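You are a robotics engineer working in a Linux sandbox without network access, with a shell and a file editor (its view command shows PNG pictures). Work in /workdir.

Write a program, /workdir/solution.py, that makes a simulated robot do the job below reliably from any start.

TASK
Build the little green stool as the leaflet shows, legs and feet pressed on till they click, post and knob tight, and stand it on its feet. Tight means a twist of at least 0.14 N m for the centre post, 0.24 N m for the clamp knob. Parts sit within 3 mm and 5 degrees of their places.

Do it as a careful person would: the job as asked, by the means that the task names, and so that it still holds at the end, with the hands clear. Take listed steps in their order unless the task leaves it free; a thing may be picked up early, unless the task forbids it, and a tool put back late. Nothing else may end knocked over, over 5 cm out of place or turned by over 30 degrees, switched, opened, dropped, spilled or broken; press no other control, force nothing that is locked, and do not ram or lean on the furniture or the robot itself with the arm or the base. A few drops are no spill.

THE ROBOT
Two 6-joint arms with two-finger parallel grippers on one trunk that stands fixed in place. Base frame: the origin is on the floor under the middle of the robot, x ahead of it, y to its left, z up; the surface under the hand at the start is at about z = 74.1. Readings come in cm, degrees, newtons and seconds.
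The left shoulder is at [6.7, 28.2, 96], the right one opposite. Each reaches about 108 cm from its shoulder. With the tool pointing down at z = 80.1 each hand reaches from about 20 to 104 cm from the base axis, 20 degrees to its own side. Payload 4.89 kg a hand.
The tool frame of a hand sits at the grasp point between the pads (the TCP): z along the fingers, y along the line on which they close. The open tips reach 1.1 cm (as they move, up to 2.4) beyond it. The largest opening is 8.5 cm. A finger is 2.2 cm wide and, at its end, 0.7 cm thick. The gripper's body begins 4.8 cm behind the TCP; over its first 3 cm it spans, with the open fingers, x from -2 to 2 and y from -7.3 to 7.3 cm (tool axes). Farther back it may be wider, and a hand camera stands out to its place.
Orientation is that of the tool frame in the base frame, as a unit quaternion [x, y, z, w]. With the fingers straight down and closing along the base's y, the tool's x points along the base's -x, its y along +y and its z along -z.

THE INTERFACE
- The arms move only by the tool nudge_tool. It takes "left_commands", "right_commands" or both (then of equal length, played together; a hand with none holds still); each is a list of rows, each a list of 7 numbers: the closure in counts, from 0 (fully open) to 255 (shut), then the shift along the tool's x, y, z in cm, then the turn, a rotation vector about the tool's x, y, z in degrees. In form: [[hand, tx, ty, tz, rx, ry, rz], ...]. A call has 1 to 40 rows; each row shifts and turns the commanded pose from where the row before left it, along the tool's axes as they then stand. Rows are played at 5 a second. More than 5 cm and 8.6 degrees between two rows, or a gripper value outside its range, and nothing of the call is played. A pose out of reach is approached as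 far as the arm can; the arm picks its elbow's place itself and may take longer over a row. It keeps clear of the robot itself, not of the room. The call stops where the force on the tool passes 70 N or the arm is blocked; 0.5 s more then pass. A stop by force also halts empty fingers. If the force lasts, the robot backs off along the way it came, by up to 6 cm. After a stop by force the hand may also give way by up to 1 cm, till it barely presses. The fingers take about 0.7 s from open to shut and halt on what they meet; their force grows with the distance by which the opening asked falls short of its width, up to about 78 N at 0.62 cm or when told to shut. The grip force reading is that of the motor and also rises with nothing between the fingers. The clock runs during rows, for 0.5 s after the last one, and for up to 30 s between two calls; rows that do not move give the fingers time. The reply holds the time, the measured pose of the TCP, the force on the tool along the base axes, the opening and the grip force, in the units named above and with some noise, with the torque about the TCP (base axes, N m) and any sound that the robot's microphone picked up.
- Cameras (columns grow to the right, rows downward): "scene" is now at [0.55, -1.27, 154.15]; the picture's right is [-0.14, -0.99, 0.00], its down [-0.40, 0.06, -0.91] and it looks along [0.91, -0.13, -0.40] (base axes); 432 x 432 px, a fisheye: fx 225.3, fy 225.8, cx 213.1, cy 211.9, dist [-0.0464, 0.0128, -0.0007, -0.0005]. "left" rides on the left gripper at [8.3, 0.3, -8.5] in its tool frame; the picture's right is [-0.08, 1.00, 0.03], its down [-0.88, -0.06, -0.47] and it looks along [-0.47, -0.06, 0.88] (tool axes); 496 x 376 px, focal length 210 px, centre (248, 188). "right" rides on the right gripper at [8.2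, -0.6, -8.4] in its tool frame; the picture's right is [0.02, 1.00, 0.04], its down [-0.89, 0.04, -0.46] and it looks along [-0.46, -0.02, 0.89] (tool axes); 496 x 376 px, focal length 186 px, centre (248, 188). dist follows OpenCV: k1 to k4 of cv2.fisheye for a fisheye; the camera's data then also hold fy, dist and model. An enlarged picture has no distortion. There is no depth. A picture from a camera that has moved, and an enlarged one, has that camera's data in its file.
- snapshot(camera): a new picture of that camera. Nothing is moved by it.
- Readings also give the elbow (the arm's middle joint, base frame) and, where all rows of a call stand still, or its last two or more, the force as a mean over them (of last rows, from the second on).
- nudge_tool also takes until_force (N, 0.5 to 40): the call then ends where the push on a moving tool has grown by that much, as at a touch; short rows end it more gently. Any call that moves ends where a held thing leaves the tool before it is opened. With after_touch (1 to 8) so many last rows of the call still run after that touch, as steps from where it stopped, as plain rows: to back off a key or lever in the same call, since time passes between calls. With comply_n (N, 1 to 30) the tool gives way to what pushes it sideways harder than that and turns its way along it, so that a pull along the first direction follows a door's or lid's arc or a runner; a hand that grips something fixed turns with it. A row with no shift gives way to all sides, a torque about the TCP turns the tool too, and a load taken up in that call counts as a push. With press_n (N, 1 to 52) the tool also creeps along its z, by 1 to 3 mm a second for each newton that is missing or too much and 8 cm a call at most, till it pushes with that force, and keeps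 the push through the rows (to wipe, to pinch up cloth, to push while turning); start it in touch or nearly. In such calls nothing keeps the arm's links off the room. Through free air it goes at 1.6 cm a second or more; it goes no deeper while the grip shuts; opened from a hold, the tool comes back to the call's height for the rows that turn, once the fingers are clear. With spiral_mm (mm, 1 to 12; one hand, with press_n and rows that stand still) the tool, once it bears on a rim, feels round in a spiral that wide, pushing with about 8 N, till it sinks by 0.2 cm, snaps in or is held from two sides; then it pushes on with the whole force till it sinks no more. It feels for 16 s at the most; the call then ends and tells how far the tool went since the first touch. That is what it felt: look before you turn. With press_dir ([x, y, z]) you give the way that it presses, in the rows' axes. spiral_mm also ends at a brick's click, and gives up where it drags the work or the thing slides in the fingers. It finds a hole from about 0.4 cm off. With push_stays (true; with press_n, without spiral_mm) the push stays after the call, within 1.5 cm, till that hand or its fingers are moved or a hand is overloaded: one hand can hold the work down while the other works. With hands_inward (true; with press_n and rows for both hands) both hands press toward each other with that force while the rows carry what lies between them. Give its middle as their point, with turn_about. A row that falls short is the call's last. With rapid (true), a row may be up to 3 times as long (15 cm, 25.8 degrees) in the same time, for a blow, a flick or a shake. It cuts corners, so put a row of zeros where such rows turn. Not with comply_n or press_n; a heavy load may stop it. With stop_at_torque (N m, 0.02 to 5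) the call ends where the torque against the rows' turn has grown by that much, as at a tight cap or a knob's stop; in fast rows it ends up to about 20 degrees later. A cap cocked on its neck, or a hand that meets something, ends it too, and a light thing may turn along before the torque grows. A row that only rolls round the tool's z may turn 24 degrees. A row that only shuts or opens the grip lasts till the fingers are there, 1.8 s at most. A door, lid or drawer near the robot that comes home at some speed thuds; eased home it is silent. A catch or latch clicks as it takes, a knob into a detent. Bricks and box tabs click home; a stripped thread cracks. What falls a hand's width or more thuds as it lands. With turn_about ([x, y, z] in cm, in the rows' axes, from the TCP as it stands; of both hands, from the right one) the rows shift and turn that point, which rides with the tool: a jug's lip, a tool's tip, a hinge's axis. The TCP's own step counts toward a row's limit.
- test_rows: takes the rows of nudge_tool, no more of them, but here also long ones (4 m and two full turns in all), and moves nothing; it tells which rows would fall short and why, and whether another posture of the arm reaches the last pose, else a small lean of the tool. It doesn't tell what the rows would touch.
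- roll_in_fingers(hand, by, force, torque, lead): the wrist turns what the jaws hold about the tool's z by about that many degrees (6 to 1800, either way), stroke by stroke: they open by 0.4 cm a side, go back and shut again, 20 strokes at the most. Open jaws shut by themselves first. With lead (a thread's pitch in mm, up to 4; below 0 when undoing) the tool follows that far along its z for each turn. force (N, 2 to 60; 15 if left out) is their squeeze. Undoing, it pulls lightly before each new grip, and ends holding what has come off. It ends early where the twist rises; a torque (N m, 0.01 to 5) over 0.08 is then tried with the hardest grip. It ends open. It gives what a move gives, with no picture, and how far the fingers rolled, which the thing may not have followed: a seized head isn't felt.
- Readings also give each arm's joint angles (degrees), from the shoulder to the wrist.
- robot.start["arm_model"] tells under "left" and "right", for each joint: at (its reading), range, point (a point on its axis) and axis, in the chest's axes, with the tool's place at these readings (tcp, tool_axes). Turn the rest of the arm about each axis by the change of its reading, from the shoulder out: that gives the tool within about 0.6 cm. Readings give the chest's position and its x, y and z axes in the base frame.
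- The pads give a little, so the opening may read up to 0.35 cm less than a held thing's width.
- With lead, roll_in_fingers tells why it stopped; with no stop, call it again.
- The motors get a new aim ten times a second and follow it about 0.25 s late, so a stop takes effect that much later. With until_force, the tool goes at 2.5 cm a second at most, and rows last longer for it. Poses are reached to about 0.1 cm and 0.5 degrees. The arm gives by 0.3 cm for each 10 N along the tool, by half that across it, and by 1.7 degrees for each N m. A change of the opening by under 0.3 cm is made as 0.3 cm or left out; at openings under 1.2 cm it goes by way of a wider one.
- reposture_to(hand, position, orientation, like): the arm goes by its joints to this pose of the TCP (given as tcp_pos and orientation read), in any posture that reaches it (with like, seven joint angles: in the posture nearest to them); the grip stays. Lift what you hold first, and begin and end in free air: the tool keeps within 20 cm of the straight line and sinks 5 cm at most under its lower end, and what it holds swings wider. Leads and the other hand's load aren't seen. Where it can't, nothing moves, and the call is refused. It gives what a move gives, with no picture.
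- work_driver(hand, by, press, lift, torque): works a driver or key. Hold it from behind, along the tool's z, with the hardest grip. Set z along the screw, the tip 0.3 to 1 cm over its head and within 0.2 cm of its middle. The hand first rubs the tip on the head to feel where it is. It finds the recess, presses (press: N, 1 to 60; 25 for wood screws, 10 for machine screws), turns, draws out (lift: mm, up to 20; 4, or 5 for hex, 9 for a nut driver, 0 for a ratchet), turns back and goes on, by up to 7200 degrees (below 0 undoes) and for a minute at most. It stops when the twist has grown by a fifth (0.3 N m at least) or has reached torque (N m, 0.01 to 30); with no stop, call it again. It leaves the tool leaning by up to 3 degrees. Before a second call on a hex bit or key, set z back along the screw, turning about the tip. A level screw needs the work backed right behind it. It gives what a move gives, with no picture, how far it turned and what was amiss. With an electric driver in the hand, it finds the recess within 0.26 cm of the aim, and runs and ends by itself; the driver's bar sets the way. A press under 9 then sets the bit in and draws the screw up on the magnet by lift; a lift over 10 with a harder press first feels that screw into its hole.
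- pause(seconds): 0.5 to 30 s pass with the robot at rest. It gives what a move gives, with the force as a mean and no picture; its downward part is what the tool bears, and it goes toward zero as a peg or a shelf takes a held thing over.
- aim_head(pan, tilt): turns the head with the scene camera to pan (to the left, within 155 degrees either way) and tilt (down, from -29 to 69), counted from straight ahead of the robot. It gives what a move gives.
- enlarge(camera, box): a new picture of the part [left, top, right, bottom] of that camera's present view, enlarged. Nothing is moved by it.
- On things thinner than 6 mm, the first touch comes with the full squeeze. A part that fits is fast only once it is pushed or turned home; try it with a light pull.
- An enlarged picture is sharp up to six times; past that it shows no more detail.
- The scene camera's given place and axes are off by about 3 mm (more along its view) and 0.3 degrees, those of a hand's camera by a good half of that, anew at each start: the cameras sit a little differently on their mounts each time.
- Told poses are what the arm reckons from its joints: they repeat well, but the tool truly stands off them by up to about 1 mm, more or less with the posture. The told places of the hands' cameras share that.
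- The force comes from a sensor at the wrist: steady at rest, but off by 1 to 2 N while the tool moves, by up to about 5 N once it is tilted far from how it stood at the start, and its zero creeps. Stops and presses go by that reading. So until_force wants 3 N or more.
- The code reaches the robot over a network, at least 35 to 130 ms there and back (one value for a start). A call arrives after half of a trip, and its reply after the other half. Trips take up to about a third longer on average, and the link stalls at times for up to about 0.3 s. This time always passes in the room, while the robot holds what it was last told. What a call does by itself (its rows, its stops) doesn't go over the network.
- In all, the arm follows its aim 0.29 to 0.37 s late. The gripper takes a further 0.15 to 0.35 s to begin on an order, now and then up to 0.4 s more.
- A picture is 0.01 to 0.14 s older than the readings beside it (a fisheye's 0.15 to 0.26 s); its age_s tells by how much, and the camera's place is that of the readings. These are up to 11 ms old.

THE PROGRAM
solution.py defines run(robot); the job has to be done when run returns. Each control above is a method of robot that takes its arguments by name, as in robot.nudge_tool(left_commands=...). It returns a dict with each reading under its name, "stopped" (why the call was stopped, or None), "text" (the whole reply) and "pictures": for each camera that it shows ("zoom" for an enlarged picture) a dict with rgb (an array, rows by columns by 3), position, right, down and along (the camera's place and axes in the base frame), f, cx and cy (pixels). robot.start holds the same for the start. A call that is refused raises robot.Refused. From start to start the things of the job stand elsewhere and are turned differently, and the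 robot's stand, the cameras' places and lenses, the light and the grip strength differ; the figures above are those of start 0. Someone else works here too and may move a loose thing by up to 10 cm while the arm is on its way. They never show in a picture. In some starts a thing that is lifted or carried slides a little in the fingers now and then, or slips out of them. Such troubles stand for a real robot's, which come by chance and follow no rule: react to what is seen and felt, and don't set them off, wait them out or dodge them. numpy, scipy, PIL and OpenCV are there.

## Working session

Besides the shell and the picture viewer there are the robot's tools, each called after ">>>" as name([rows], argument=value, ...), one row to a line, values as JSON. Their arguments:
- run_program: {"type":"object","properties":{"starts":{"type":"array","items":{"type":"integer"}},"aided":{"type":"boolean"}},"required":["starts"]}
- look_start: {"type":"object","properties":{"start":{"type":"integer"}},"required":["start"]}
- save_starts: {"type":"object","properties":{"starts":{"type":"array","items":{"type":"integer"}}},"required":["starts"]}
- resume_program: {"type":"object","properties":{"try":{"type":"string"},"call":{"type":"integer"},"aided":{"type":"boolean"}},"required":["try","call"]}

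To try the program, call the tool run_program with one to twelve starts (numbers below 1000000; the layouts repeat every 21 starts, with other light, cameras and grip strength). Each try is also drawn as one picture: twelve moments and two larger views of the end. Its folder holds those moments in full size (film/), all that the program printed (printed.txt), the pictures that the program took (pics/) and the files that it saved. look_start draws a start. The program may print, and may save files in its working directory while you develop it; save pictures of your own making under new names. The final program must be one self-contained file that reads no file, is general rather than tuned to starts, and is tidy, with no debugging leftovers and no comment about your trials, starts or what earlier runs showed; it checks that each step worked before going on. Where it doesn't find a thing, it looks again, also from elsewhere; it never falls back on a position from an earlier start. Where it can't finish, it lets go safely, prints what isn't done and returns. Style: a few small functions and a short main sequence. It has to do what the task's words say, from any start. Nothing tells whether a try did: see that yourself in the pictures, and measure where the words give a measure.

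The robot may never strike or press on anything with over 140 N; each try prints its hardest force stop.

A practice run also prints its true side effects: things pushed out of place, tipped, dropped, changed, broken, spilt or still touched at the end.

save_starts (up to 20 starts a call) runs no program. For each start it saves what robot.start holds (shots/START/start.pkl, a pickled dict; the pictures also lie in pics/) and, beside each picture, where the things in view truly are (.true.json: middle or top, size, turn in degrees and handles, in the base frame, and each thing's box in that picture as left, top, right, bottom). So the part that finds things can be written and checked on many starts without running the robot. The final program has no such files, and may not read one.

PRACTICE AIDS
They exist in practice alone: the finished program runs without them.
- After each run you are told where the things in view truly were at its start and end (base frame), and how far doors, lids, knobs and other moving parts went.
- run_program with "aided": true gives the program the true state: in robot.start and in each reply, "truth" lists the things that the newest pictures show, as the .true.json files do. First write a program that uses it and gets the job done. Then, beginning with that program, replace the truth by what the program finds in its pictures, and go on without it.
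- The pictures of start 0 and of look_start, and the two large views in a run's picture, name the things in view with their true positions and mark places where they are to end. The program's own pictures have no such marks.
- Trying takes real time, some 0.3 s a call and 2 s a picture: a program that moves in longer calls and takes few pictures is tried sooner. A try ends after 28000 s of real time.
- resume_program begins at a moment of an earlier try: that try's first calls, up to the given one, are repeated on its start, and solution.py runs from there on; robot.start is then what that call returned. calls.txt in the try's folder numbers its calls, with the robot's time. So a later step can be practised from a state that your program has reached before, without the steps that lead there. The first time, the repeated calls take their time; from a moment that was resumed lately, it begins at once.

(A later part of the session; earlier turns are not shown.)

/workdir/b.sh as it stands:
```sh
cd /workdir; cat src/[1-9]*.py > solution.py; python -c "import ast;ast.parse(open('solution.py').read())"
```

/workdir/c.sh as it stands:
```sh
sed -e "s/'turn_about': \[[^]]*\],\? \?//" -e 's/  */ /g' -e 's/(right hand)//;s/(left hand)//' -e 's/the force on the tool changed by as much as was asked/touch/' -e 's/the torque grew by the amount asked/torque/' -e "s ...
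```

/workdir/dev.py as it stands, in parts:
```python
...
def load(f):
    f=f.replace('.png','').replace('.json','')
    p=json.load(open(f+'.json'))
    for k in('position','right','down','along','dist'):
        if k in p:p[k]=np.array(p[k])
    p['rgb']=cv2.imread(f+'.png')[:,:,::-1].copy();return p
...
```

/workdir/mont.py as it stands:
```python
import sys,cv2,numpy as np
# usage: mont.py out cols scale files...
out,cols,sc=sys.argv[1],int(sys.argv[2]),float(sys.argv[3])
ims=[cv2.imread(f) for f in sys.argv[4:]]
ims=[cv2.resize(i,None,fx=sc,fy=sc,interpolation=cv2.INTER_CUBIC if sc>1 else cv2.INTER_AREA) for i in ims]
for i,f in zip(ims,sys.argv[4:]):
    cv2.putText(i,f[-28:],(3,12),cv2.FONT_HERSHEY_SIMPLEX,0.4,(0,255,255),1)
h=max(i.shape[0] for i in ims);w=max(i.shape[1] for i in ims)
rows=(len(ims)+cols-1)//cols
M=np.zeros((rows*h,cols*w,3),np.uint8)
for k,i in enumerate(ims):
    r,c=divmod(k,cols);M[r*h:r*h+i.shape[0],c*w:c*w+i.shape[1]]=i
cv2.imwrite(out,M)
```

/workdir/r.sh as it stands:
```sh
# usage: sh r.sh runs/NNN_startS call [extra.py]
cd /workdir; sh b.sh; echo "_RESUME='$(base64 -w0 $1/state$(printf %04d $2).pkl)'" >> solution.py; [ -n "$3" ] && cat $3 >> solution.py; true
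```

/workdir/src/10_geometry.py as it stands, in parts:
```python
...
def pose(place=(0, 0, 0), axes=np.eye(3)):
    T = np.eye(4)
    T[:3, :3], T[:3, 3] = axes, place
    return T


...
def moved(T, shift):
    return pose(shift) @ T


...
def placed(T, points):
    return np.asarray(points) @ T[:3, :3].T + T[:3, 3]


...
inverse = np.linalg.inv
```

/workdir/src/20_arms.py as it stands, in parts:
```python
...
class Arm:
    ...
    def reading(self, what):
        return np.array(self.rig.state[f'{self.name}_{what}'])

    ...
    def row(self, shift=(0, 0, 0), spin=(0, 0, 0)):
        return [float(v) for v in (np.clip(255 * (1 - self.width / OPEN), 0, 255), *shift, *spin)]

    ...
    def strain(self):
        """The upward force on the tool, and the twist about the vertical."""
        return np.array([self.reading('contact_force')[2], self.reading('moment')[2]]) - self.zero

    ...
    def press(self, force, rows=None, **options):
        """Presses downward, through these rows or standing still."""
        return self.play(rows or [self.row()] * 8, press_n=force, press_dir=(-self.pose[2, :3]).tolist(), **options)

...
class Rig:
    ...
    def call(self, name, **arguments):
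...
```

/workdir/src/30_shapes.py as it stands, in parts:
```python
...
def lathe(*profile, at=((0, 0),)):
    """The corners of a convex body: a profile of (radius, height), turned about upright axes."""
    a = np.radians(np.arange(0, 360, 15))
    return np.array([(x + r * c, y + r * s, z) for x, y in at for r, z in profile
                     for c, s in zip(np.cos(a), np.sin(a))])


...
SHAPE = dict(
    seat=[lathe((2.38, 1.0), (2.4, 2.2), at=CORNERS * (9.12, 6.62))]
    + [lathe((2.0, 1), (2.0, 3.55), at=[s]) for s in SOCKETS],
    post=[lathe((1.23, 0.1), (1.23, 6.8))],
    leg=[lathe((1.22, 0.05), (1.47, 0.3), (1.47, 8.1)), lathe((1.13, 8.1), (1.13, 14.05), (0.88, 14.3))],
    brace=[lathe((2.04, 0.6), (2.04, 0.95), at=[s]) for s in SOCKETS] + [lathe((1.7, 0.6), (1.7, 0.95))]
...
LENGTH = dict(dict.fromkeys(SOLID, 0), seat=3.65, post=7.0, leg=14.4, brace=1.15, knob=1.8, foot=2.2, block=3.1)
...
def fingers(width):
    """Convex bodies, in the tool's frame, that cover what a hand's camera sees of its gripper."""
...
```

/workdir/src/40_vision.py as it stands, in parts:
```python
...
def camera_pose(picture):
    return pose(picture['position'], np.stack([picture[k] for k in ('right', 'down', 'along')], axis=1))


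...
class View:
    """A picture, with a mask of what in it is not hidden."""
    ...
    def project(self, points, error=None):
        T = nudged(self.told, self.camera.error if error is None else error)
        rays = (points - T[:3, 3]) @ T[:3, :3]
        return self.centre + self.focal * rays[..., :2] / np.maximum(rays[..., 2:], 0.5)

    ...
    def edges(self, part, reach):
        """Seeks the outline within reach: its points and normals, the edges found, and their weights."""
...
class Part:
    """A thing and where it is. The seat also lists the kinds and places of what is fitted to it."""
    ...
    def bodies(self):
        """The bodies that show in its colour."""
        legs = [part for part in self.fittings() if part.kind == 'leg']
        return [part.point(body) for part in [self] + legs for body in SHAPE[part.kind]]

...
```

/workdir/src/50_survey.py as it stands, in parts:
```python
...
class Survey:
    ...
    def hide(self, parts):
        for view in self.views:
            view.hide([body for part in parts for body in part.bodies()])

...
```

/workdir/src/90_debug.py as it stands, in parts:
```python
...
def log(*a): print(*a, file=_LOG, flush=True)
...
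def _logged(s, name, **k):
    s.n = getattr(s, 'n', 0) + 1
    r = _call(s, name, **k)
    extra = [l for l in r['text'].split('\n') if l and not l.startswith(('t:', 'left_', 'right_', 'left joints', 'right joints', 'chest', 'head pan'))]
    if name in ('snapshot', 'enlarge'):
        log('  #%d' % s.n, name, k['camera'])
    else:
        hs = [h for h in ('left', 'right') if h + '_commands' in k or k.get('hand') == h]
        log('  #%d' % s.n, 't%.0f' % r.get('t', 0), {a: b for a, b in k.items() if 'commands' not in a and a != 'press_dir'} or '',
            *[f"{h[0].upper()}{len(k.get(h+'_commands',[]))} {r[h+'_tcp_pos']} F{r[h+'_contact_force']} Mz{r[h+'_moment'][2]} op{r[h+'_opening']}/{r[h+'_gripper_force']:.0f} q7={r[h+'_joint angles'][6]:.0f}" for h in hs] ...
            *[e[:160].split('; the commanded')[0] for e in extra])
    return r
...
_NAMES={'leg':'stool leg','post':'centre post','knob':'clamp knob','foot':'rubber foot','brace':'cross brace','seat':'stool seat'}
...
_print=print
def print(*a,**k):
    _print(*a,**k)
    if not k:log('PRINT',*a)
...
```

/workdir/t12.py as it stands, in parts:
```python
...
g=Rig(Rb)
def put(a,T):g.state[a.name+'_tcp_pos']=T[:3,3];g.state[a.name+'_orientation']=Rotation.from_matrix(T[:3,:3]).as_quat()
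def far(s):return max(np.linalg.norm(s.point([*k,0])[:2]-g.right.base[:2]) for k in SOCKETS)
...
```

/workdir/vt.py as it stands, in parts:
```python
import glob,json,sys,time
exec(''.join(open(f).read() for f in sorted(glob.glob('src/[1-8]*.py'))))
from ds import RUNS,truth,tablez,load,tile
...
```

```bash
cd /workdir && for s in 5 30 39 27; do awk -v s=$s '/^==/{st=$2} /^  #/{n=substr($1,2)} /^LOAD (foot|post)/{printf "runs/020_start%s/v%04d_load.jpg %s %s %s\n", s, n, st, $2, substr($0,index($0," q"),60)}' runs/020_start$s/log.txt; done > /tmp/l.txt; grep "hand_over post" /tmp/l.txt; grep foot /tmp/l.txt | head -4; python mont.py /tmp/m.png 1 0.9 $(grep "hand_over post" /tmp/l.txt | head -4 | cut -d' ' -f1); python mont.py /tmp/m2.png 1 1.4 $(grep foot /tmp/l.txt | head -2 | cut -d' ' -f1)
```

```text
runs/020_start5/v0073_load.jpg hand_over post  q0.45 ERR[0.06 0.1  0.04] tilt45/44 held [2.75 0.03 1.78] [
runs/020_start5/v0080_load.jpg hand_over post  q0.41 ERR[-0.04 -0.01  0.05] tilt45/44 held [-0.09 -0.02  6
runs/020_start30/v0070_load.jpg hand_over post  q0.13 ERR[ 0.18  0.59 -1.21] tilt38/43 held [2.1  0.01 1.23
runs/020_start30/v0077_load.jpg hand_over post  q0.38 ERR[ 0.18 -0.18  0.06] tilt45/43 held [ 0.07 -0.03  6
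runs/020_start39/v0069_load.jpg hand_over post  q0.37 ERR[ 0.03  0.24 -0.21] tilt46/44 held [2.27 0.04 1.51
runs/020_start39/v0076_load.jpg hand_over post  q0.54 ERR[-0.27  0.04 -0.08] tilt46/45 held [ 0.01 -0.03  6
runs/020_start27/v0069_load.jpg hand_over post  q0.70 ERR[-0.    0.26 -0.19] tilt47/43 held [ 5.01 -0.04  1
runs/020_start27/v0076_load.jpg hand_over post  q0.53 ERR[-0.04 -0.11 -0.07] tilt46/44 held [ 0.04 -0.03  6
runs/020_start5/v0448_load.jpg pick foot  q0.81 ERR[ 0.14 -0.1  -0.01] tilt8/0 held [-0.07 -0.    2.8
runs/020_start5/v0451_load.jpg line_up foot  q0.81 ERR[ 0.02  0.01 -0.03] tilt8/2 held [-0.16 -0.    2.9
runs/020_start5/v0477_load.jpg pick foot  q0.85 ERR[ 0.04 -0.07 -0.1 ] tilt10/0 held [-0.19 -0.    2.
runs/020_start5/v0480_load.jpg line_up foot  q0.86 ERR[-0.01 -0.04 -0.07] tilt8/2 held [-0.24 -0.    2.9
```

View /tmp/m.png

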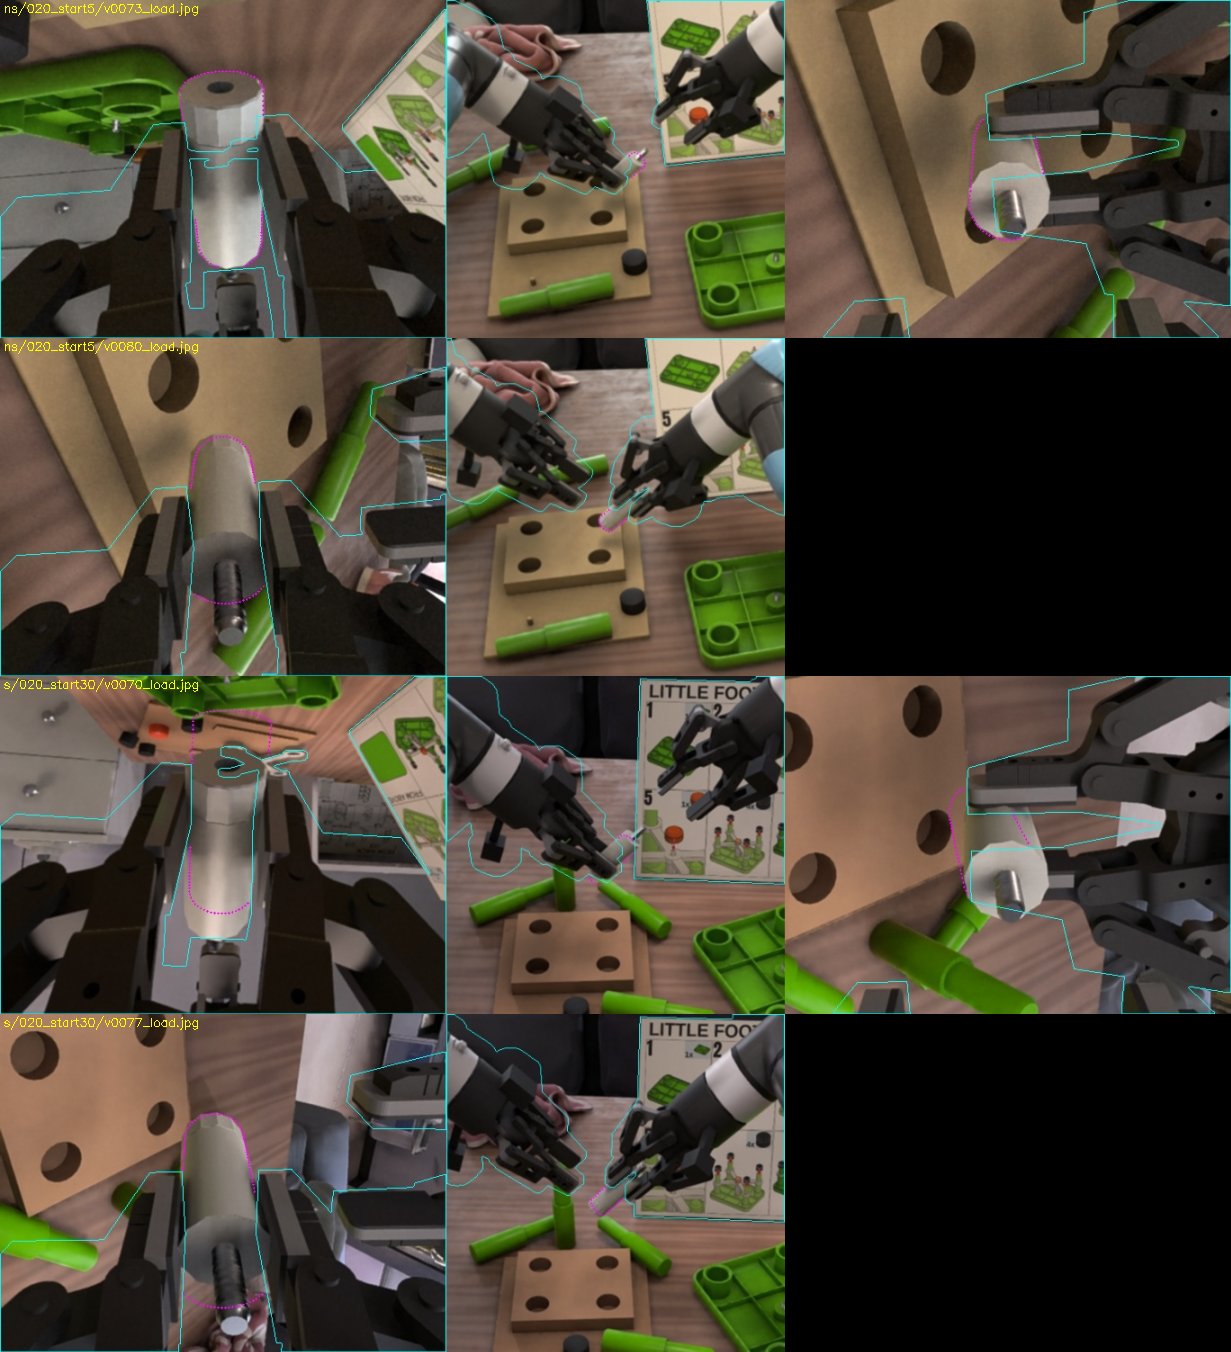

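View /tmp/m2.png

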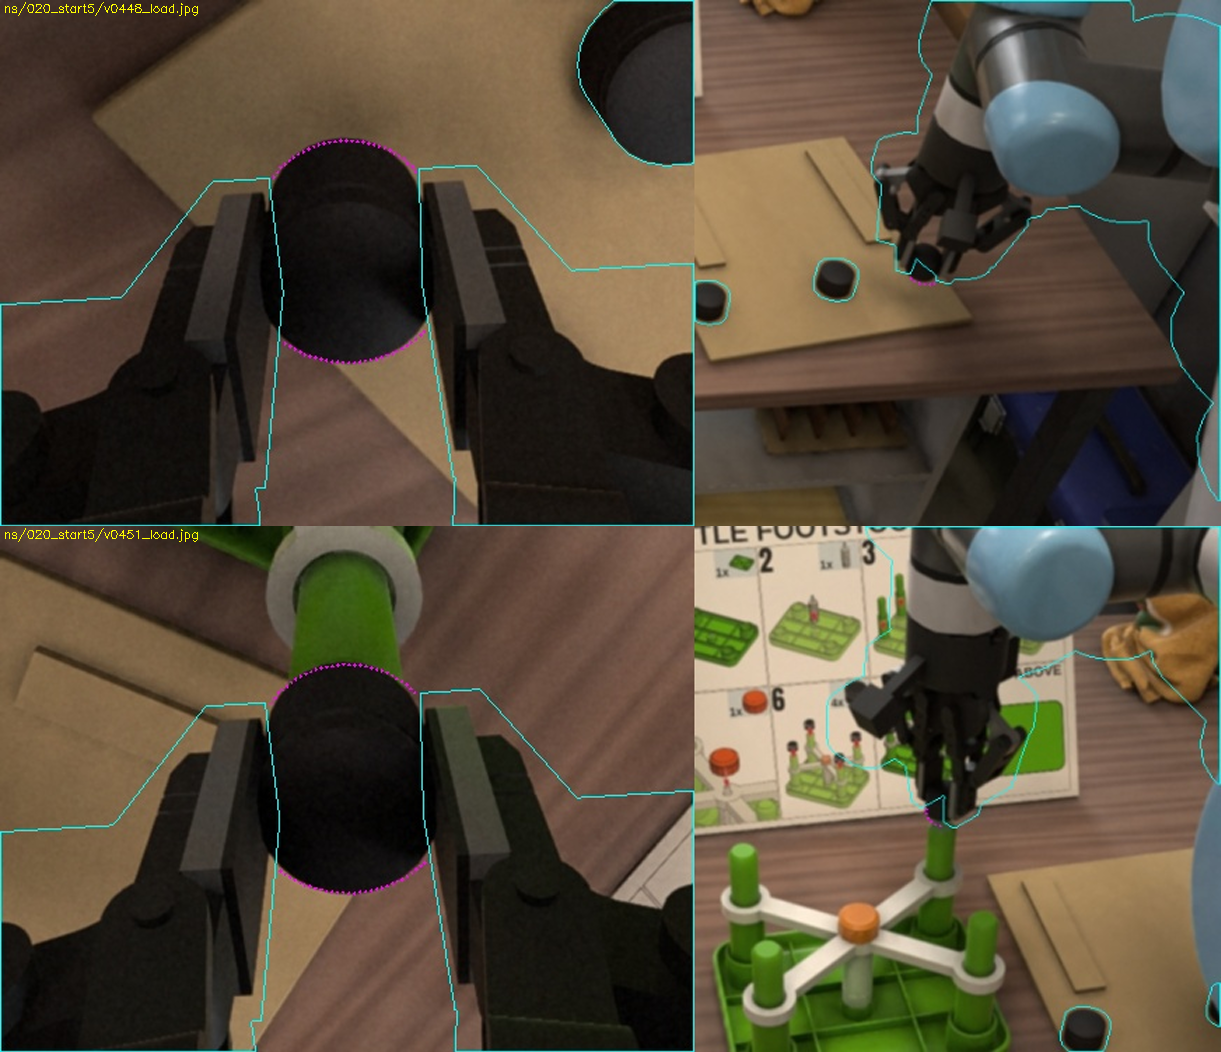

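```bash
cd /workdir && ls runs/020_start5/pics | sed -n '400,412p'; ls runs/020_start5/pics | wc -l; f=$(ls runs/020_start5/pics/*zoom*.json | tail -30 | head -2); for x in $f; do echo $x; head -c 900 $x; echo; done; ls *.py; sed -n 440,452p runs/020_start5/calls.txt | cut -c1-200
```

```text
340
runs/020_start5/pics/497_zoom.json
{"position": [76.09, -2.76, 101.26], "right": [0.7849, 0.6196, 0.0045], "down": [0.5704, -0.7253, 0.3855], "along": [0.2422, -0.3, -0.9227], "f": 540.8, "cx": 244.1, "cy": 47.8, "age_s": 0.018}
runs/020_start5/pics/498_zoom.json
{"position": [-0.24, 0.01, 151.33], "right": [0.0012, -1.0, 0.0], "down": [-0.6692, -0.0008, -0.743], "along": [0.743, 0.0009, -0.6692], "f": 1024.5, "cx": 119.5, "cy": 319.5, "age_s": 0.218}
chk.py
dev.py
ds.py
ed.py
mont.py
ortho0.py
solution.py
st.py
summ.py
t1.py
t10.py
t11.py
t12.py
t13.py
t2.py
t3.py
t4.py
t5.py
t6.py
t7.py
t8.py
t9.py
vt.py
440 835.5 s nudge_tool
441 835.5 s enlarge
442 837.4 s nudge_tool
443 838.7 s nudge_tool
444 841.4 s nudge_tool
445 843.1 s nudge_tool
446 844.9 s nudge_tool
447 844.9 s enlarge
448 845.0 s enlarge
449 848.4 s nudge_tool
450 848.5 s enlarge
451 848.5 s enlarge
452 848.6 s snapshot
```

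```bash
cd /workdir && cat > t14.py <<'E'
import re,glob,json,pickle,sys,os
exec(''.join(open(f).read() for f in sorted(glob.glob('src/[1-8]*.py'))))
from scipy.optimize import least_squares
np.set_printoptions(precision=2,suppress=True,linewidth=200)
KIND=sys.argv[1]
class Cam:pass
def view(run,n,err,tool=None,op=None):
    p=json.load(open(f'{run}/pics/{n:03d}_zoom.json'));p['rgb']=cv2.imread(glob.glob(f'{run}/pics/{n:03d}_zoom.[pj][np]g')[0])[:,:,::-1]
    c=Cam();c.error=err;v=View(p,c)
    T=v.told@inverse(tool);v.hide([placed(T,b) for b in fingers(op)]);v.tool=T
    return v
sets=[]
for run in sorted(glob.glob('runs/020_*')):
    st=pickle.load(open(sorted(glob.glob(run+'/state*.pkl'))[-1],'rb'));L=open(run+'/log.txt').read().split('\n');scale=st['seat'][2];k=0
    for i,l in enumerate(L):
        m=re.match(r'SEEN %s \[(.*?)\] ax\[(.*?)\].*ERR\[(.*?)\] tilt\d+/0'%KIND,l)
        if not m or k>3:continue
        blk=L[i-4:i+10]
        if not any(x.startswith('LOAD') for x in blk):continue
        k+=1
        en=[(int(x.split()[0][1:]),x.split()[2]) for x in blk if 'enlarge' in x and 'scene' not in x]
        h=en[0][1];err=st['err'][1+(h=='right')]
        n0=3+(h=='right');p=json.load(open(glob.glob(f'{run}/pics/00[1-4]_{h}.json')[-1]))
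        s0=pickle.load(open('shots/%s/start.pkl'%run.split('start')[1],'rb')) if os.path.exists('shots/%s/start.pkl'%run.split('start')[1]) else None
        if s0 is None:continue
        T0=pose(s0[h+'_tcp_pos'],Rotation.from_quat(s0[h+'_orientation']).as_matrix());mount=inverse(T0)@camera_pose(p)
        vs=[view(run,n,err,mount,op) for (n,_),op in zip(en,(6.5,6.5,3.0))]
        c=np.array(m[1].split(),float)-np.array(m[3].split(),float)
        P=[np.array(eval(re.search(r'\[.*?\]',x)[0])) for x in blk if re.match(r'  #\d+ t',x)]
        sets.append((vs,c,P[-1]-P[-2],scale))
print(len(sets))
def shape(q):
    return [lathe((q[0],q[1]),(q[2],q[3]),(q[4],q[5]))]
q=np.array(eval(sys.argv[2]));q0=q.copy();D=np.zeros((len(sets),4))
def parts(i,d):
    vs,c,lift,scale=sets[i];T=pose(c+d[:3]-Z*LENGTH[KIND]/2*scale)
    return [Part(KIND,T,scale)]*2+[Part(KIND,moved(T,lift+d[3]*vs[2].tool[:3,1]),scale)]
for it in range(3):
    SHAPE[KIND]=shape(q);M=[[v.edges(p,0.4)[1:] for v,p in zip(sets[i][0],parts(i,D[i]))] for i in range(len(sets))]
    def res(x,split=False):
        SHAPE[KIND]=shape(x[:6]);D=x[6:].reshape(-1,4);r=[]
        for i in range(len(sets)):
            for v,p,(n,f,w) in zip(sets[i][0],parts(i,D[i]),M[i]):
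                r.append(((v.project(p.bodies()[0])@n.T).max(0)-(f*n).sum(1))*w*.15)
        return r if split else np.concatenate(r+[(D/[.07,.07,.08,.2]).ravel(),(x[:6]-q0)/.3])
    x=least_squares(res,np.r_[q,D.ravel()],loss='soft_l1',max_nfev=12).x;q=x[:6];D=x[6:].reshape(-1,4)
    r=res(x,1);print(q,D.mean(0),D.std(0),[np.round((np.median(np.concatenate(r[k::3]))/.15,np.median(np.abs(np.concatenate(r[k::3])))/.15),2) for k in range(3)])
E
ls shots | tr '\n' ' '; time python t14.py foot "[1.68,0,1.68,1.6,1.45,2.1]"; python t14.py knob "[1.67,0,1.67,1.4,1.4,1.7]"
```

```text
0 1 10 11 12 13 14 15 16 17 18 19 2 20 21 22 23 24 25 26 27 28 29 3 30 31 32 33 34 35 36 37 38 4 42 5 6 63 7 8 9 Traceback (most recent call last):
  File "/workdir/t14.py", line 27, in <module>
    vs=[view(run,n,err,mount,op) for (n,_),op in zip(en,(6.5,6.5,3.0))]
        ~~~~^^^^^^^^^^^^^^^^^^^^
  File "/workdir/t14.py", line 8, in view
    p=json.load(open(f'{run}/pics/{n:03d}_zoom.json'));p['rgb']=cv2.imread(glob.glob(f'{run}/pics/{n:03d}_zoom.[pj][np]g')[0])[:,:,::-1]
                ~~~~^^^^^^^^^^^^^^^^^^^^^^^^^^^^^^^^^
FileNotFoundError: [Errno 2] No such file or directory: 'runs/020_start27/pics/427_zoom.json'

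real	0m0.563s
user	0m0.579s
sys	0m0.079s
Traceback (most recent call last):
  File "/workdir/t14.py", line 27, in <module>
    vs=[view(run,n,err,mount,op) for (n,_),op in zip(en,(6.5,6.5,3.0))]
        ~~~~^^^^^^^^^^^^^^^^^^^^
  File "/workdir/t14.py", line 8, in view
    p=json.load(open(f'{run}/pics/{n:03d}_zoom.json'));p['rgb']=cv2.imread(glob.glob(f'{run}/pics/{n:03d}_zoom.[pj][np]g')[0])[:,:,::-1]
                ~~~~^^^^^^^^^^^^^^^^^^^^^^^^^^^^^^^^^
FileNotFoundError: [Errno 2] No such file or directory: 'runs/020_start27/pics/357_zoom.json'
```

```bash
cd /workdir; ls runs/020_start27/pics | grep json | tr '\n' ' ' | sed 's/.json//g' | cut -c1-1500; echo; grep -n "enlarge\|snapshot" runs/020_start27/log.txt | awk '{print $2}' | tr '\n' ' ' | cut -c1-900; grep -v nudge runs/020_start27/calls.txt | awk '{print $1}' | tr '\n' ' ' | cut -c1-700
```

```text
000_left 000_right 000_scene 002_scene 003_left 004_right 006_zoom 007_zoom 010_left 011_right 015_left 017_left 021_right 024_right 026_right 029_zoom 030_zoom 032_left 033_right 041_zoom 042_zoom 045_left 046_right 050_zoom 052_zoom 068_zoom 070_zoom 078_zoom 079_zoom 083_zoom 084_zoom 085_zoom 092_zoom 093_zoom 097_zoom 098_zoom 099_right 100_zoom 110_right 111_zoom 149_zoom 151_zoom 158_zoom 159_zoom 163_zoom 164_zoom 165_zoom 171_zoom 172_zoom 176_zoom 177_zoom 178_right 179_zoom 191_zoom 193_zoom 200_zoom 201_zoom 204_zoom 205_zoom 206_zoom 213_zoom 214_zoom 217_zoom 218_zoom 219_right 220_zoom 231_zoom 233_zoom 240_zoom 241_zoom 249_zoom 251_zoom 259_zoom 260_zoom 263_zoom 264_zoom 265_zoom 271_zoom 272_zoom 276_zoom 277_zoom 278_right 279_zoom 290_zoom 291_zoom 294_left 295_right 298_zoom 300_zoom 309_zoom 310_zoom 312_left 313_right 316_zoom 318_zoom 327_zoom 328_zoom 330_left 331_right 334_zoom 336_zoom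 343_zoom 344_zoom 347_zoom 348_zoom 349_zoom 355_zoom 356_zoom 360_zoom 361_zoom 362_right 363_zoom 372_zoom 374_zoom 380_zoom 382_zoom 384_zoom 385_zoom 386_right 387_zoom 398_zoom 400_zoom 407_zoom 408_zoom 410_zoom 411_zoom 412_right 413_zoom 420_right 421_zoom 475_zoom 477_zoom 483_zoom 484_zoom 486_zoom 487_zoom 488_right 489_zoom 504_zoom 507_zoom 513_zoom 514_zoom 516_zoom 517_zoom 518_right 519_zoom 535_zoom 537_zoom 544_zoom 545_zoom 547_zoom 548_zoom 549_left 550_zoom 567_zoom 569_zoom 576_zoom 577_zoom 579_zoom 580_zoom 581_right 582_zoom 599_left 600_zoom

#2 #3 #4 #6 #7 #9 #10 #13 #15 #18 #20 #22 #24 #25 #27 #28 #34 #35 #37 #38 #41 #43 #55 #57 #63 #64 #67 #68 #69 #75 #76 #79 #80 #81 #82 #90 #91 #123 #125 #131 #132 #135 #136 #137 #143 #144 #147 #148 #149 #150 #161 #163 #169 #170 #173 #174 #175 #181 #182 #185 #186 #187 #188 #198 #200 #206 #207 #214 #216 #223 #224 #227 #228 #229 #235 #236 #239 #240 #241 #242 #253 #254 #256 #257 #260 #262 #270 #271 #273 #274 #277 #279 #287 #288 #290 #291 #294 #296 #302 #303 #306 #307 #308 #314 #315 #318 #319 #320 #321 #330 #332 #338 #339 #341 #342 #343 #344 #355 #357 #363 #364 #366 #367 #368 #369 #376 #377 #427 #429 #435 #436 #438 #439 #440 #441 #456 #458 #464 #465 #467 #468 #469 #470 #486 #488 #494 #495 #497 #498 #499 #500 #517 #519 #525 #526 #528 #529 #530 #531 #548 #549 #557 #558 #560 #561 #564 #565 #573 #574 #576 #577 
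1 2 3 4 6 7 9 10 13 15 18 20 22 24 25 27 28 34 35 37 38 41 43 55 57 63 64 67 68 69 75 76 79 80 81 82 90 91 123 125 131 132 135 136 137 143 144 147 148 149 150 161 163 169 170 173 174 175 181 182 185 186 187 188 198 200 206 207 214 216 223 224 227 228 229 235 236 239 240 241 242 253 254 256 257 260 262 270 271 273 274 277 279 287 288 290 291 294 296 302 303 306 307 308 314 315 318 319 320 321 330 332 338 339 341 342 343 344 355 357 363 364 366 367 368 369 376 377 427 429 435 436 438 439 440 441 456 458 464 465 467 468 469 470 486 488 494 495 497 498 499 500 517 519 525 526 528 529 530 531 548 549 557 558 560 561 564 565 573 574 576 577 
```

```bash
cd /workdir && python - <<'E'
s=open('t14.py').read()
s=s.replace("def view(run,n,err,tool=None,op=None):\n","def view(run,n,err,tool=None,op=None):\n    ns=[int(l.split()[0]) for l in open(run+'/calls.txt') if 'enlarge' in l or 'snapshot' in l];n=sorted(int(os.path.basename(f).split('_')[0]) for f in glob.glob(run+'/pics/*.json') if 'true' not in f)[3+ns.index(n)]\n")
open('t14.py','w').write(s)
E
time python t14.py foot "[1.68,0,1.68,1.6,1.45,2.1]"; python t14.py knob "[1.67,0,1.67,1.4,1.4,1.7]"
```

```text
14
[1.67 0.02 1.68 1.82 1.39 2.15] [-0.05  0.01  0.02 -0.  ] [0.04 0.05 0.11 0.05] [array([-0.16,  0.55]), array([-0.32,  0.6 ]), array([0.62, 1.09])]
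[1.68 0.   1.68 1.8  1.34 2.18] [-0.05  0.01  0.04 -0.01] [0.04 0.05 0.12 0.06] [array([-0.15,  0.53]), array([-0.3 ,  0.57]), array([0.63, 1.04])]
[1.68 0.   1.68 1.8  1.34 2.18] [-0.05  0.01  0.04 -0.01] [0.04 0.05 0.12 0.06] [array([-0.15,  0.53]), array([-0.3 ,  0.56]), array([0.62, 1.04])]
4
[ 1.66 -0.16  1.68  1.34  1.36  1.66] [-0.06 -0.01 -0.   -0.  ] [0.02 0.03 0.03 0.06] [array([0.08, 0.47]), array([-0.04,  0.68]), array([-0.01,  0.45])]
[ 1.67 -0.14  1.68  1.34  1.36  1.66] [-0.06 -0.01 -0.    0.  ] [0.02 0.03 0.03 0.06] [array([0.15, 0.48]), array([-0.02,  0.64]), array([-0.01,  0.42])]
[ 1.66 -0.15  1.69  1.34  1.37  1.67] [-0.06 -0.01 -0.    0.  ] [0.02 0.03 0.03 0.06] [array([0.16, 0.47]), array([-0.03,  0.62]), array([-0.03,  0.43])]
real	0m3.286s
user	0m4.973s
sys	0m0.218s
```

```bash
cd /workdir && for s in 5 27 28 39 30 45 14 40; do awk -v s=$s '/^== mount/{k=$3} /^LOAD/{ld=$0} /^SEAT/{se=$0} /spiral/{print s,k,substr(ld,index(ld," q"),45), substr(se,index(se,"ERR"),25); print "   ",substr($0,index($0,"q7"),250)} /^FAST/{print s,k,$0}' runs/020_start$s/log.txt; done | sed 's/  */ /g'; echo; for s in 5 27 28 39 30 45 14 40; do awk -v s=$s '/^==/{k=$2" "$3} k~/tighten/ && /press_n/{match($0,/Mz[^ ]*/); m=substr($0,RSTART+2,RLENGTH-2); if($0~/stop_at/) m=($0~/stopped/?"!":"s") m; if(k!=lk)printf "\n%s %s:",s,k; lk=k; printf " %s",m}' runs/020_start$s/log.txt; done; echo; grep -h heard runs/020*/log.txt | sed 's/.*heard/heard/' | sort | uniq -c
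```

```text
5 post q0.71 ERR[0.12 0.11 0.05] tilt1/2 held [ 0.1 ERR[-0.01 0.05 0.16] ti
 q7=-157 the right tool went since the first touch: [0.61, -0.02, -0.01]
5 post FAST True seat [75.82 -0.9 76.63] ax[-0.01 -0.03 1. ] q0.83
5 leg q0.97 ERR[ 0.22 -0.25 0.24] tilt2/1 held [ ERR[0.11 0.05 0.1 ] tilt0
 q7=-101 the right tool went since the first touch: [0.27, -0.18, -2.95] stopped in row 8 (right hand): it sank and bears again, or is held from two sides
5 knob FAST True seat [73.26 -1.92 76.39] ax[-0.01 -0.01 1. ] q0.70
5 foot q0.93 ERR[-0.09 -0.03 -0.01] tilt5/10 held [ ERR[-0.08 -0.04 0.06] ti
 q7=85 the left tool went since the first touch: [-0.04, 0.03, -0.78] stopped in row 8 (left hand): it sank and bears again, or is held from two sides
5 foot q0.86 ERR[ 0.08 -0.08 0.14] tilt15/2 held [ ERR[ 0.1 -0.02 0.05] ti
 q7=-99 the right tool went since the first touch: [0.09, 0.57, -0.03]
27 post q0.58 ERR[ 0.35 0.03 -0.06] tilt4/3 held [ ERR[ 0.03 -0.04 -0.09] ti
 q7=-165 the right tool went since the first touch: [0.06, -0.13, -0.72] stopped in row 8 (right hand): it sank and bears again, or is held from two sides
27 post FAST True seat [ 73.97 -10.55 77.4 ] ax[-0.01 0. 1. ] q0.78
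27 leg q0.94 ERR[-0.13 0.17 0.03] tilt1/0 held [ ERR[-0.04 0.07 -0.1 ] ti
 q7=66 the right tool went since the first touch: [0.03, 0.16, -3.01] stopped in row 8 (right hand): it sank and bears again, or is held from two sides
27 leg q0.98 ERR[ 0.15 -0.28 -0.05] tilt1/1 held [ ERR[-0.03 -0.05 -0.12] ti
 q7=-100 the right tool went since the first touch: [0.27, -0.08, -3.14] heard: snap stopped in row 8 (right hand): it sank and bears again, or is held from two sides
27 knob FAST True seat [74.13 -9.87 77.28] ax[ 0.01 -0.02 1. ] q0.71
27 foot q0.89 ERR[ 0.02 -0.07 -0.18] tilt6/11 held [ ERR[ 0. -0.04 -0.13] ti
 q7=82 the left tool went since the first touch: [-0.06, -0.08, -0.84] stopped in row 8 (left hand): it sank and bears again, or is held from two sides
28 post FAST True seat [ 77.02 -15.04 76.78] ax[-0.01 -0.01 1. ] q0.77
28 leg q0.98 ERR[ 0.18 -0.28 0. ] tilt1/1 held [ ERR[-0.06 -0.08 -0.04] ti
 q7=154 the left tool went since the first touch: [0.31, -0.08, -3.01] heard: snap stopped in row 8 (left hand): it sank and bears again, or is held from two sides
28 knob FAST True seat [ 77.14 -15.53 76.5 ] ax[-0.01 -0.01 1. ] q0.68
39 post q0.70 ERR[ 0.21 0.11 -0.19] tilt0/1 held [ ERR[ 0.03 0.02 -0.06] ti
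 q7=-166 the right tool went since the first touch: [0.59, -0.15, -0.01]
39 post q0.72 ERR[ 0.19 0.15 -0.21] tilt0/0 held [ ERR[-0.02 0.06 -0.07] ti
 q7=-165 the right tool went since the first touch: [0.14, 0.59, 0.0]
39 post FAST True seat [77.67 -8.64 77.5 ] ax[-0.02 -0.01 1. ] q0.77
39 leg q0.98 ERR[ 0.17 -0.17 -0.18] tilt1/0 held [ ERR[-0.02 0.03 -0.11] ti
 q7=-99 the right tool went since the first touch: [0.04, -0.13, -3.08] stopped in row 8 (right hand): it sank and bears again, or is held from two sides
39 knob FAST True seat [77.92 -8.17 77.17] ax[-0.01 -0.01 1. ] q0.63
39 foot q0.68 ERR[-0.1 0.07 -0.17] tilt3/11 held [ ERR[-0.02 0.11 -0.17] ti
 q7=63 the right tool went since the first touch: [-0.06, 0.04, -0.9] stopped in row 8 (right hand): it sank and bears again, or is held from two sides
39 foot q0.93 ERR[ 0.17 -0.03 -0.12] tilt6/10 held [ ERR[-0.09 -0.02 -0.18] ti
 q7=-115 the right tool went since the first touch: [0.03, 0.6, -0.54]
39 foot q0.92 ERR[ 0.09 -0.13 -0.13] tilt7/11 held [ ERR[ 0.02 -0.01 -0.19] ti
 q7=-97 the right tool went since the first touch: [-0.07, 0.0, -0.84] stopped in row 8 (right hand): it sank and bears again, or is held from two sides
30 post q0.63 ERR[ 0.26 0.02 -0.1 ] tilt1/1 held [ ERR[0.05 0.01 0.07] tilt0
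 q7=-167 the right tool went since the first touch: [0.2, 0.02, -0.74] stopped in row 8 (right hand): it sank and bears again, or is held from two sides
30 post FAST True seat [ 77.42 -20.71 77.3 ] ax[-0.01 0.01 1. ] q0.91
30 leg q0.97 ERR[ 0.18 -0.02 0.13] tilt1/1 held [ ERR[ 0. -0.04 0.07] ti
 q7=-141 the left tool went since the first touch: [0.24, -0.15, -3.15] heard: snap stopped in row 8 (left hand): it sank and bears again, or is held from two sides
30 knob FAST True seat [ 77.18 -21.02 77.06] ax[-0. 0. 1.] q0.71
30 foot q0.59 ERR[-0.01 -0.09 0. ] tilt8/9 held [- ERR[-0.02 -0.04 0.02] ti
 q7=-154 the left tool went since the first touch: [0.06, 0.0, -1.03] stopped in row 8 (left hand): it sank and bears again, or is held from two sides
30 foot q0.88 ERR[ 0.05 -0.02 -0.09] tilt8/1 held [- ERR[ 0.04 -0. 0.01] ti
 q7=-38 the right tool went since the first touch: [-0.14, 0.63, -0.06]
45 post FAST True seat [ 84.61 -14.86 76.63] ax[-0.02 0.03 1. ] q0.80
14 post FAST True seat [71.83 7.92 77.26] ax[-0.02 -0.01 1. ] q0.70
14 leg q0.98 ERR[0.21 0.26 0.02] tilt1/0 held [ 0.4 ERR[ 0.04 -0.04 -0.02] ti
 q7=146 the right tool went since the first touch: [0.04, 0.28, -3.03] heard: snap stopped in row 8 (right hand): it sank and bears again, or is held from two sides
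14 leg q0.90 ERR[ 0.01 -0.07 -0.08] tilt1/0 held [- ERR[ 0.09 0.04 -0.02] ti
 q7=-83 the right tool went since the first touch: [-0.06, 0.61, 0.0]
40 post q0.73 ERR[ 0.13 -0.03 -0.07] tilt3/4 held [ ERR[-0.08 -0. 0. ] ti
 q7=-157 the right tool went since the first touch: [0.08, -0.45, -1.18] stopped in row 8 (right hand): it sank and bears again, or is held from two sides
40 post FAST False seat [79.77 -6.87 75.75] ax[0. 0.03 1. ] q0.28
40 post FAST True seat [82.23 -8.15 76.91] ax[-0.03 0.01 1. ] q0.84
40 leg q0.76 ERR[-0.28 -0.17 -0.45] tilt0/1 held [ ERR[ 0.14 -0.01 -0. ] ti
 q7=48 the left tool went since the first touch: [-0.13, 0.11, -3.24] heard: snap stopped in row 8 (left hand): it sank and bears again, or is held from two sides
40 knob FAST True seat [78.88 -7.2 76.43] ax[-0.01 -0.01 1. ] q0.69


5 tighten post: s0.05 s0.03 !-0.06 0.14 0.15 0.17 0.17 0.18 0.17 0.16 0.18 0.17 !-0.1 0.16 0.17 0.55
5 tighten knob: s0.04 s0.02 s0.01 s0.04 s0.02 s0.01 !-0.09 0.2 0.24 0.24 0.24 0.25 0.43
27 tighten post: s0.02 s0.03 !-0.06 0.19 0.18 0.23 0.22 0.24
27 tighten knob: s0.01 s0.02 s0.02 s0.02 s0.03 !-0.12 0.25 -0.13 -0.13 -0.23 0.06 0.47
28 tighten post: s0.02 s0.03 !-0.07 0.15 0.15 0.16 0.16 0.18 0.18 0.17 0.29
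28 tighten knob: s0.04 s0.03 s0.02 s0.03 !-0.14 0.2 0.24 0.26 0.25 0.32 0.25 0.15 0.04 -0.06 !-0.05 0.31 0.36 0.44
39 tighten post: s0.03 s0.03 !-0.11 0.16 0.17 0.17 0.18 0.18 0.18 0.19 0.2 0.55
39 tighten knob: s0.01 s0.0 s0.03 s0.02 s0.03 s0.03 !-0.18 0.15 0.27 0.29 0.34 0.35
30 tighten post: s0.01 s0.01 !-0.12 0.14 0.15 0.16 0.18 0.18 0.2 0.2 0.2 0.2 !-0.19 0.17 0.17 0.18 0.51
30 tighten knob: s0.02 s0.03 s0.02 s0.03 s0.02 s0.01 !-0.13 0.19 0.27 0.31 0.32 0.37
45 tighten post: s0.03 !-0.05 0.19 0.19 0.19 0.21 0.17 0.06 0.06 0.18 0.22 !-0.08 0.2 0.29
14 tighten post: s0.03 !-0.08 0.16 0.18 0.18 0.19 0.2 0.21 0.2 0.19 0.1 !-0.07 0.19 0.22 0.43
40 tighten post: s0.01 s0.03 !-0.09 0.1 0.1 0.1 0.11 0.1 0.11 0.02 0.03 0.05 !-0.11 0.1 0.1 0.15 0.38
40 tighten knob: s0.05 s0.04 s0.04 s0.04 s0.04 s0.05 s0.04 !-0.13 0.21 0.26 0.28 0.26 0.32 0.3 0.46
     43 heard: snap
      3 heard: snap stopped in row 17 (right hand): the force on the tool changed by as much as was asked
      3 heard: snap stopped in row 8 (left hand): it sank and bears again, or is held from two sides
      2 heard: snap stopped in row 8 (right hand): it sank and bears again, or is held from two sides
      2 heard: thud
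```

```bash
cd /workdir && ls runs/020_start27/ runs/020_start27/film | grep -v "^v0\|^state" | tr '\n' ' '; cat runs/020_start27/printed.txt | tail -5; python - <<'E'
import json,glob
f=sorted(glob.glob('shots/5/pics/*.true.json'))[-1];d=json.load(open(f));print(d.keys() if isinstance(d,dict) else '')
for t in (d['things'] if isinstance(d,dict) else d):
    if 'post' in t['name'] or 'knob' in t['name']:print(t)
E
awk '/^==/{k=$2" "$3} k~/tighten knob/' runs/020_start27/log.txt | tail -14 | sh c.sh 170;  awk '/^==/{k=$2" "$3} k~/tighten post/' runs/020_start5/log.txt | tail -26 | sh c.sh 170
```

```text
runs/020_start27/: calls.txt film film.png log.txt pics printed.txt solution.py  runs/020_start27/film: 00_0s.png 01_36s.png 02_72s.png 03_115s.png 04_167s.png 05_249s.png 06_312s.png 07_439s.png 08_607s.png 09_792s.png 10_881s.png 11_1029s.png Mishap: there is no way to take a leg.
Mishap: the left hand missed the leg.
Mishap: the left hand missed the leg.
The stool is built and stands on its feet.
dict_keys(['time_s', 'things'])
{'name': 'centre post', 'centre': [72.8, 31.9, 75.8], 'size': [2.5, 2.5, 8.7], 'yaw': 16.0, 'tilt': 90, 'foot_top_z': [74.5, 77.0], 'box': [147, 213, 165, 218]}
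{'name': 'clamp knob', 'centre': [71.0, -28.0, 75.5], 'size': [3.4, 3.4, 1.8], 'yaw': -139.0, 'tilt': 0, 'foot_top_z': [74.6, 76.3]}
 #412 t765 R1 [74.25, -10.05, 87.19] F[0.7, 0.2, 0.9] Mz0.0 op5.15/0 q7=152
 #413 t769 R17 [74.36, -9.93, 87.29] F[0.6, 0.0, 0.6] Mz0.01 op5.15/0 q7=-160
 #414 t770 R2 [74.35, -9.93, 87.29] F[0.8, -0.1, 0.5] Mz0.01 op5.15/0 q7=-160
 #415 t772 R1 [74.36, -9.94, 87.3] F[0.4, -0.3, 0.5] Mz0.0 op3.35/59 q7=-160
 #416 t778 {press_n: 16, stop_at_torque: 0.192} R39 [74.41, -9.94, 87.25] F[1.2, 0.0, 0.9] Mz-0.12 op3.35/59 q7=20 stopped in row 24 : torque
 #417 t779 {press_n: 12} R5 [74.43, -9.91, 87.23] F[-1.4, -0.8, 10.1] Mz0.25 op3.35/59 q7=21
 #418 t781 {press_n: 16} R5 [74.51, -9.9, 87.22] F[0.4, 0.6, 17.0] Mz-0.13 op3.35/59 q7=22
 #419 t782 {press_n: 20} R5 [74.5, -9.89, 87.22] F[-0.6, 0.3, 20.8] Mz-0.13 op3.35/59 q7=24
 #420 t784 {press_n: 24} R5 [74.52, -9.9, 87.21] F[-2.0, 0.5, 26.8] Mz-0.23 op3.35/59 q7=25
 #421 t786 {press_n: 28} R5 [74.52, -9.9, 87.2] F[-3.2, -2.3, 29.0] Mz0.06 op3.35/59 q7=26
 #422 t788 {press_n: 32} R5 [74.53, -9.89, 87.19] F[-2.9, -1.4, 30.0] Mz0.47 op3.35/58 q7=27
 #423 t789 R4 [74.46, -9.96, 87.19] F[0.4, -1.8, 6.9] Mz0.03 op3.35/59 q7=28
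 #424 t791 R1 [74.44, -9.96, 87.19] F[0.7, 0.0, 1.0] Mz-0.02 op5.12/0 q7=28
 #425 t792 R4 [74.42, -9.95, 92.07] F[0.8, 0.3, 0.7] Mz-0.02 op5.12/0 q7=28
 #122 t242 R1 [75.89, -0.91, 82.48] F[-0.2, 0.8, -0.5] Mz-0.01 op4.37/0 q7=152
 #123 t246 R17 [75.89, -0.84, 82.53] F[0.7, 0.6, -0.4] Mz0.0 op4.37/0 q7=-160
 #124 t248 R2 [75.88, -0.85, 82.54] F[0.7, 0.9, 0.3] Mz0.0 op4.37/0 q7=-160
 #125 t249 R1 [75.88, -0.85, 82.55] F[0.7, 0.5, 0.1] Mz0.0 op2.52/73 q7=-160
 #126 t257 {press_n: 16, stop_at_torque: 0.11200000000000002} R40 [75.98, -0.87, 82.49] F[-0.1, 0.3, 0.1] Mz-0.06 op2.52/73 q7=58 stopped in row 29 : torque
 #127 t258 {press_n: 12} R5 [76.01, -0.85, 82.49] F[-2.1, -0.8, 11.9] Mz0.14 op2.52/73 q7=58
 #128 t260 {press_n: 16} R5 [76.08, -0.83, 82.47] F[-3.3, -1.3, 16.8] Mz0.15 op2.52/73 q7=59
 #129 t262 {press_n: 20} R5 [76.1, -0.81, 82.47] F[-1.3, -1.3, 18.6] Mz0.17 op2.52/72 q7=60
 #130 t264 {press_n: 24} R5 [76.09, -0.81, 82.47] F[-2.1, -2.0, 24.3] Mz0.17 op2.52/73 q7=62
 #131 t265 {press_n: 28} R5 [76.1, -0.81, 82.47] F[-3.1, -2.6, 28.2] Mz0.18 op2.52/72 q7=63
 #132 t267 {press_n: 32} R5 [76.1, -0.81, 82.46] F[-3.8, -3.2, 32.1] Mz0.17 op2.52/73 q7=64
 #133 t269 {press_n: 36} R5 [76.1, -0.81, 82.46] F[-5.4, -3.3, 35.4] Mz0.16 op2.52/72 q7=66
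 #134 t271 {press_n: 40} R5 [76.1, -0.81, 82.46] F[-6.0, -4.0, 38.8] Mz0.18 op2.52/72 q7=67
 #135 t272 {press_n: 44} R5 [76.1, -0.8, 82.46] F[-7.3, -4.4, 44.0] Mz0.17 op2.52/73 q7=68
 #136 t274 R4 [76.08, -0.87, 82.47] F[0.6, 1.6, 2.7] Mz0.04 op2.52/73 q7=69
 #137 t275 R1 [76.05, -0.9, 82.31] F[0.1, 0.9, 0.2] Mz0.0 op4.37/0 q7=69
 #138 t279 R13 [75.9, -0.89, 82.6] F[-0.1, 0.6, 0.5] Mz-0.01 op4.37/0 q7=-160
 #139 t280 R2 [75.9, -0.89, 82.6] F[-0.2, 0.5, 0.6] Mz0.0 op4.37/0 q7=-160
 #140 t281 R1 [75.9, -0.9, 82.61] F[0.1, 0.3, 0.6] Mz0.07 op2.52/73 q7=-160
 #141 t282 {press_n: 16, stop_at_torque: 0.11200000000000002} R40 [75.93, -0.79, 82.59] F[0.4, -0.2, 1.4] Mz-0.1 op2.52/72 q7=-156 stopped in row 3 : torque
 #142 t284 {press_n: 12} R5 [75.95, -0.78, 82.59] F[-1.8, -0.9, 11.9] Mz0.16 op2.52/73 q7=-155
 #143 t286 {press_n: 16} R5 [75.98, -0.75, 82.59] F[-3.3, -1.3, 15.4] Mz0.17 op2.52/72 q7=-154
 #144 t288 {press_n: 20} R5 [76.01, -0.72, 82.58] F[-0.3, 0.9, 19.7] Mz0.55 op2.52/72 q7=-153
 #145 t289 R4 [75.93, -0.8, 82.6] F[-0.6, 0.4, 2.5] Mz0.06 op2.52/72 q7=-152
 #146 t290 R1 [75.92, -0.78, 82.5] F[-0.1, 0.3, 0.4] Mz0.01 op4.37/0 q7=-152
 #147 t292 R4 [76.0, -0.82, 87.52] F[-0.7, 0.8, 0.2] Mz-0.01 op4.37/0 q7=-152
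```

```bash
cd /workdir && grep -n -B1 "== tighten" runs/020_start30/log.txt | cut -c1-60; ls runs/020_start30 | grep state | tr '\n' ' '; cat > x_tight.py <<'E'

def _yaws(arm,kind):
    r=arm.rig.call('snapshot',camera=arm.name);th=r['truth'];th=th['things'] if isinstance(th,dict) else th
    g=lambda k:[t['yaw'] for t in th if t['name']==_NAMES[k]]
    return g(kind),g('seat')
def comes_tight(arm,kind):
    _print('after stroke',_yaws(arm,kind),arm.reading('joint angles')[6])
    def go(d,n,f=25,every=4):
        out=[]
        for i in range(n):
            arm.press(f,[arm.row(),arm.row(spin=d*Z)]+[arm.row()]*3)
            out.append('%.0f:%.2f'%(arm.reading('joint angles')[6],arm.strain[1])+('CRACK' if 'crack' in arm.rig.state['text'] else '')+(str(_yaws(arm,kind)) if i%every==every-1 else ''))
        _print(d,*out)
    go(-4,12);go(2,40);go(2,12,48)
    raise SystemExit
E
```

```text
142-  #96 t166  R4 [77.4, -20.89, 87.24] F[-0.6, 0.1, 0.1] M
143:== tighten post real 211
--
441-  #323 t565  R4 [77.07, -21.02, 91.71] F[-0.2, 0.0, 0.3]
442:== tighten knob real 786
state0004.pkl state0039.pkl state0096.pkl state0135.pkl state0159.pkl state0195.pkl state0232.pkl state0268.pkl state0295.pkl state0323.pkl state0372.pkl state0401.pkl state0430.pkl state0461.pkl state0493.pkl state0508.pkl state0524.pkl state0525.pkl 
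```

```bash
cd /workdir && sh r.sh runs/020_start30 96 x_tight.py
```

```text
(no output)
```

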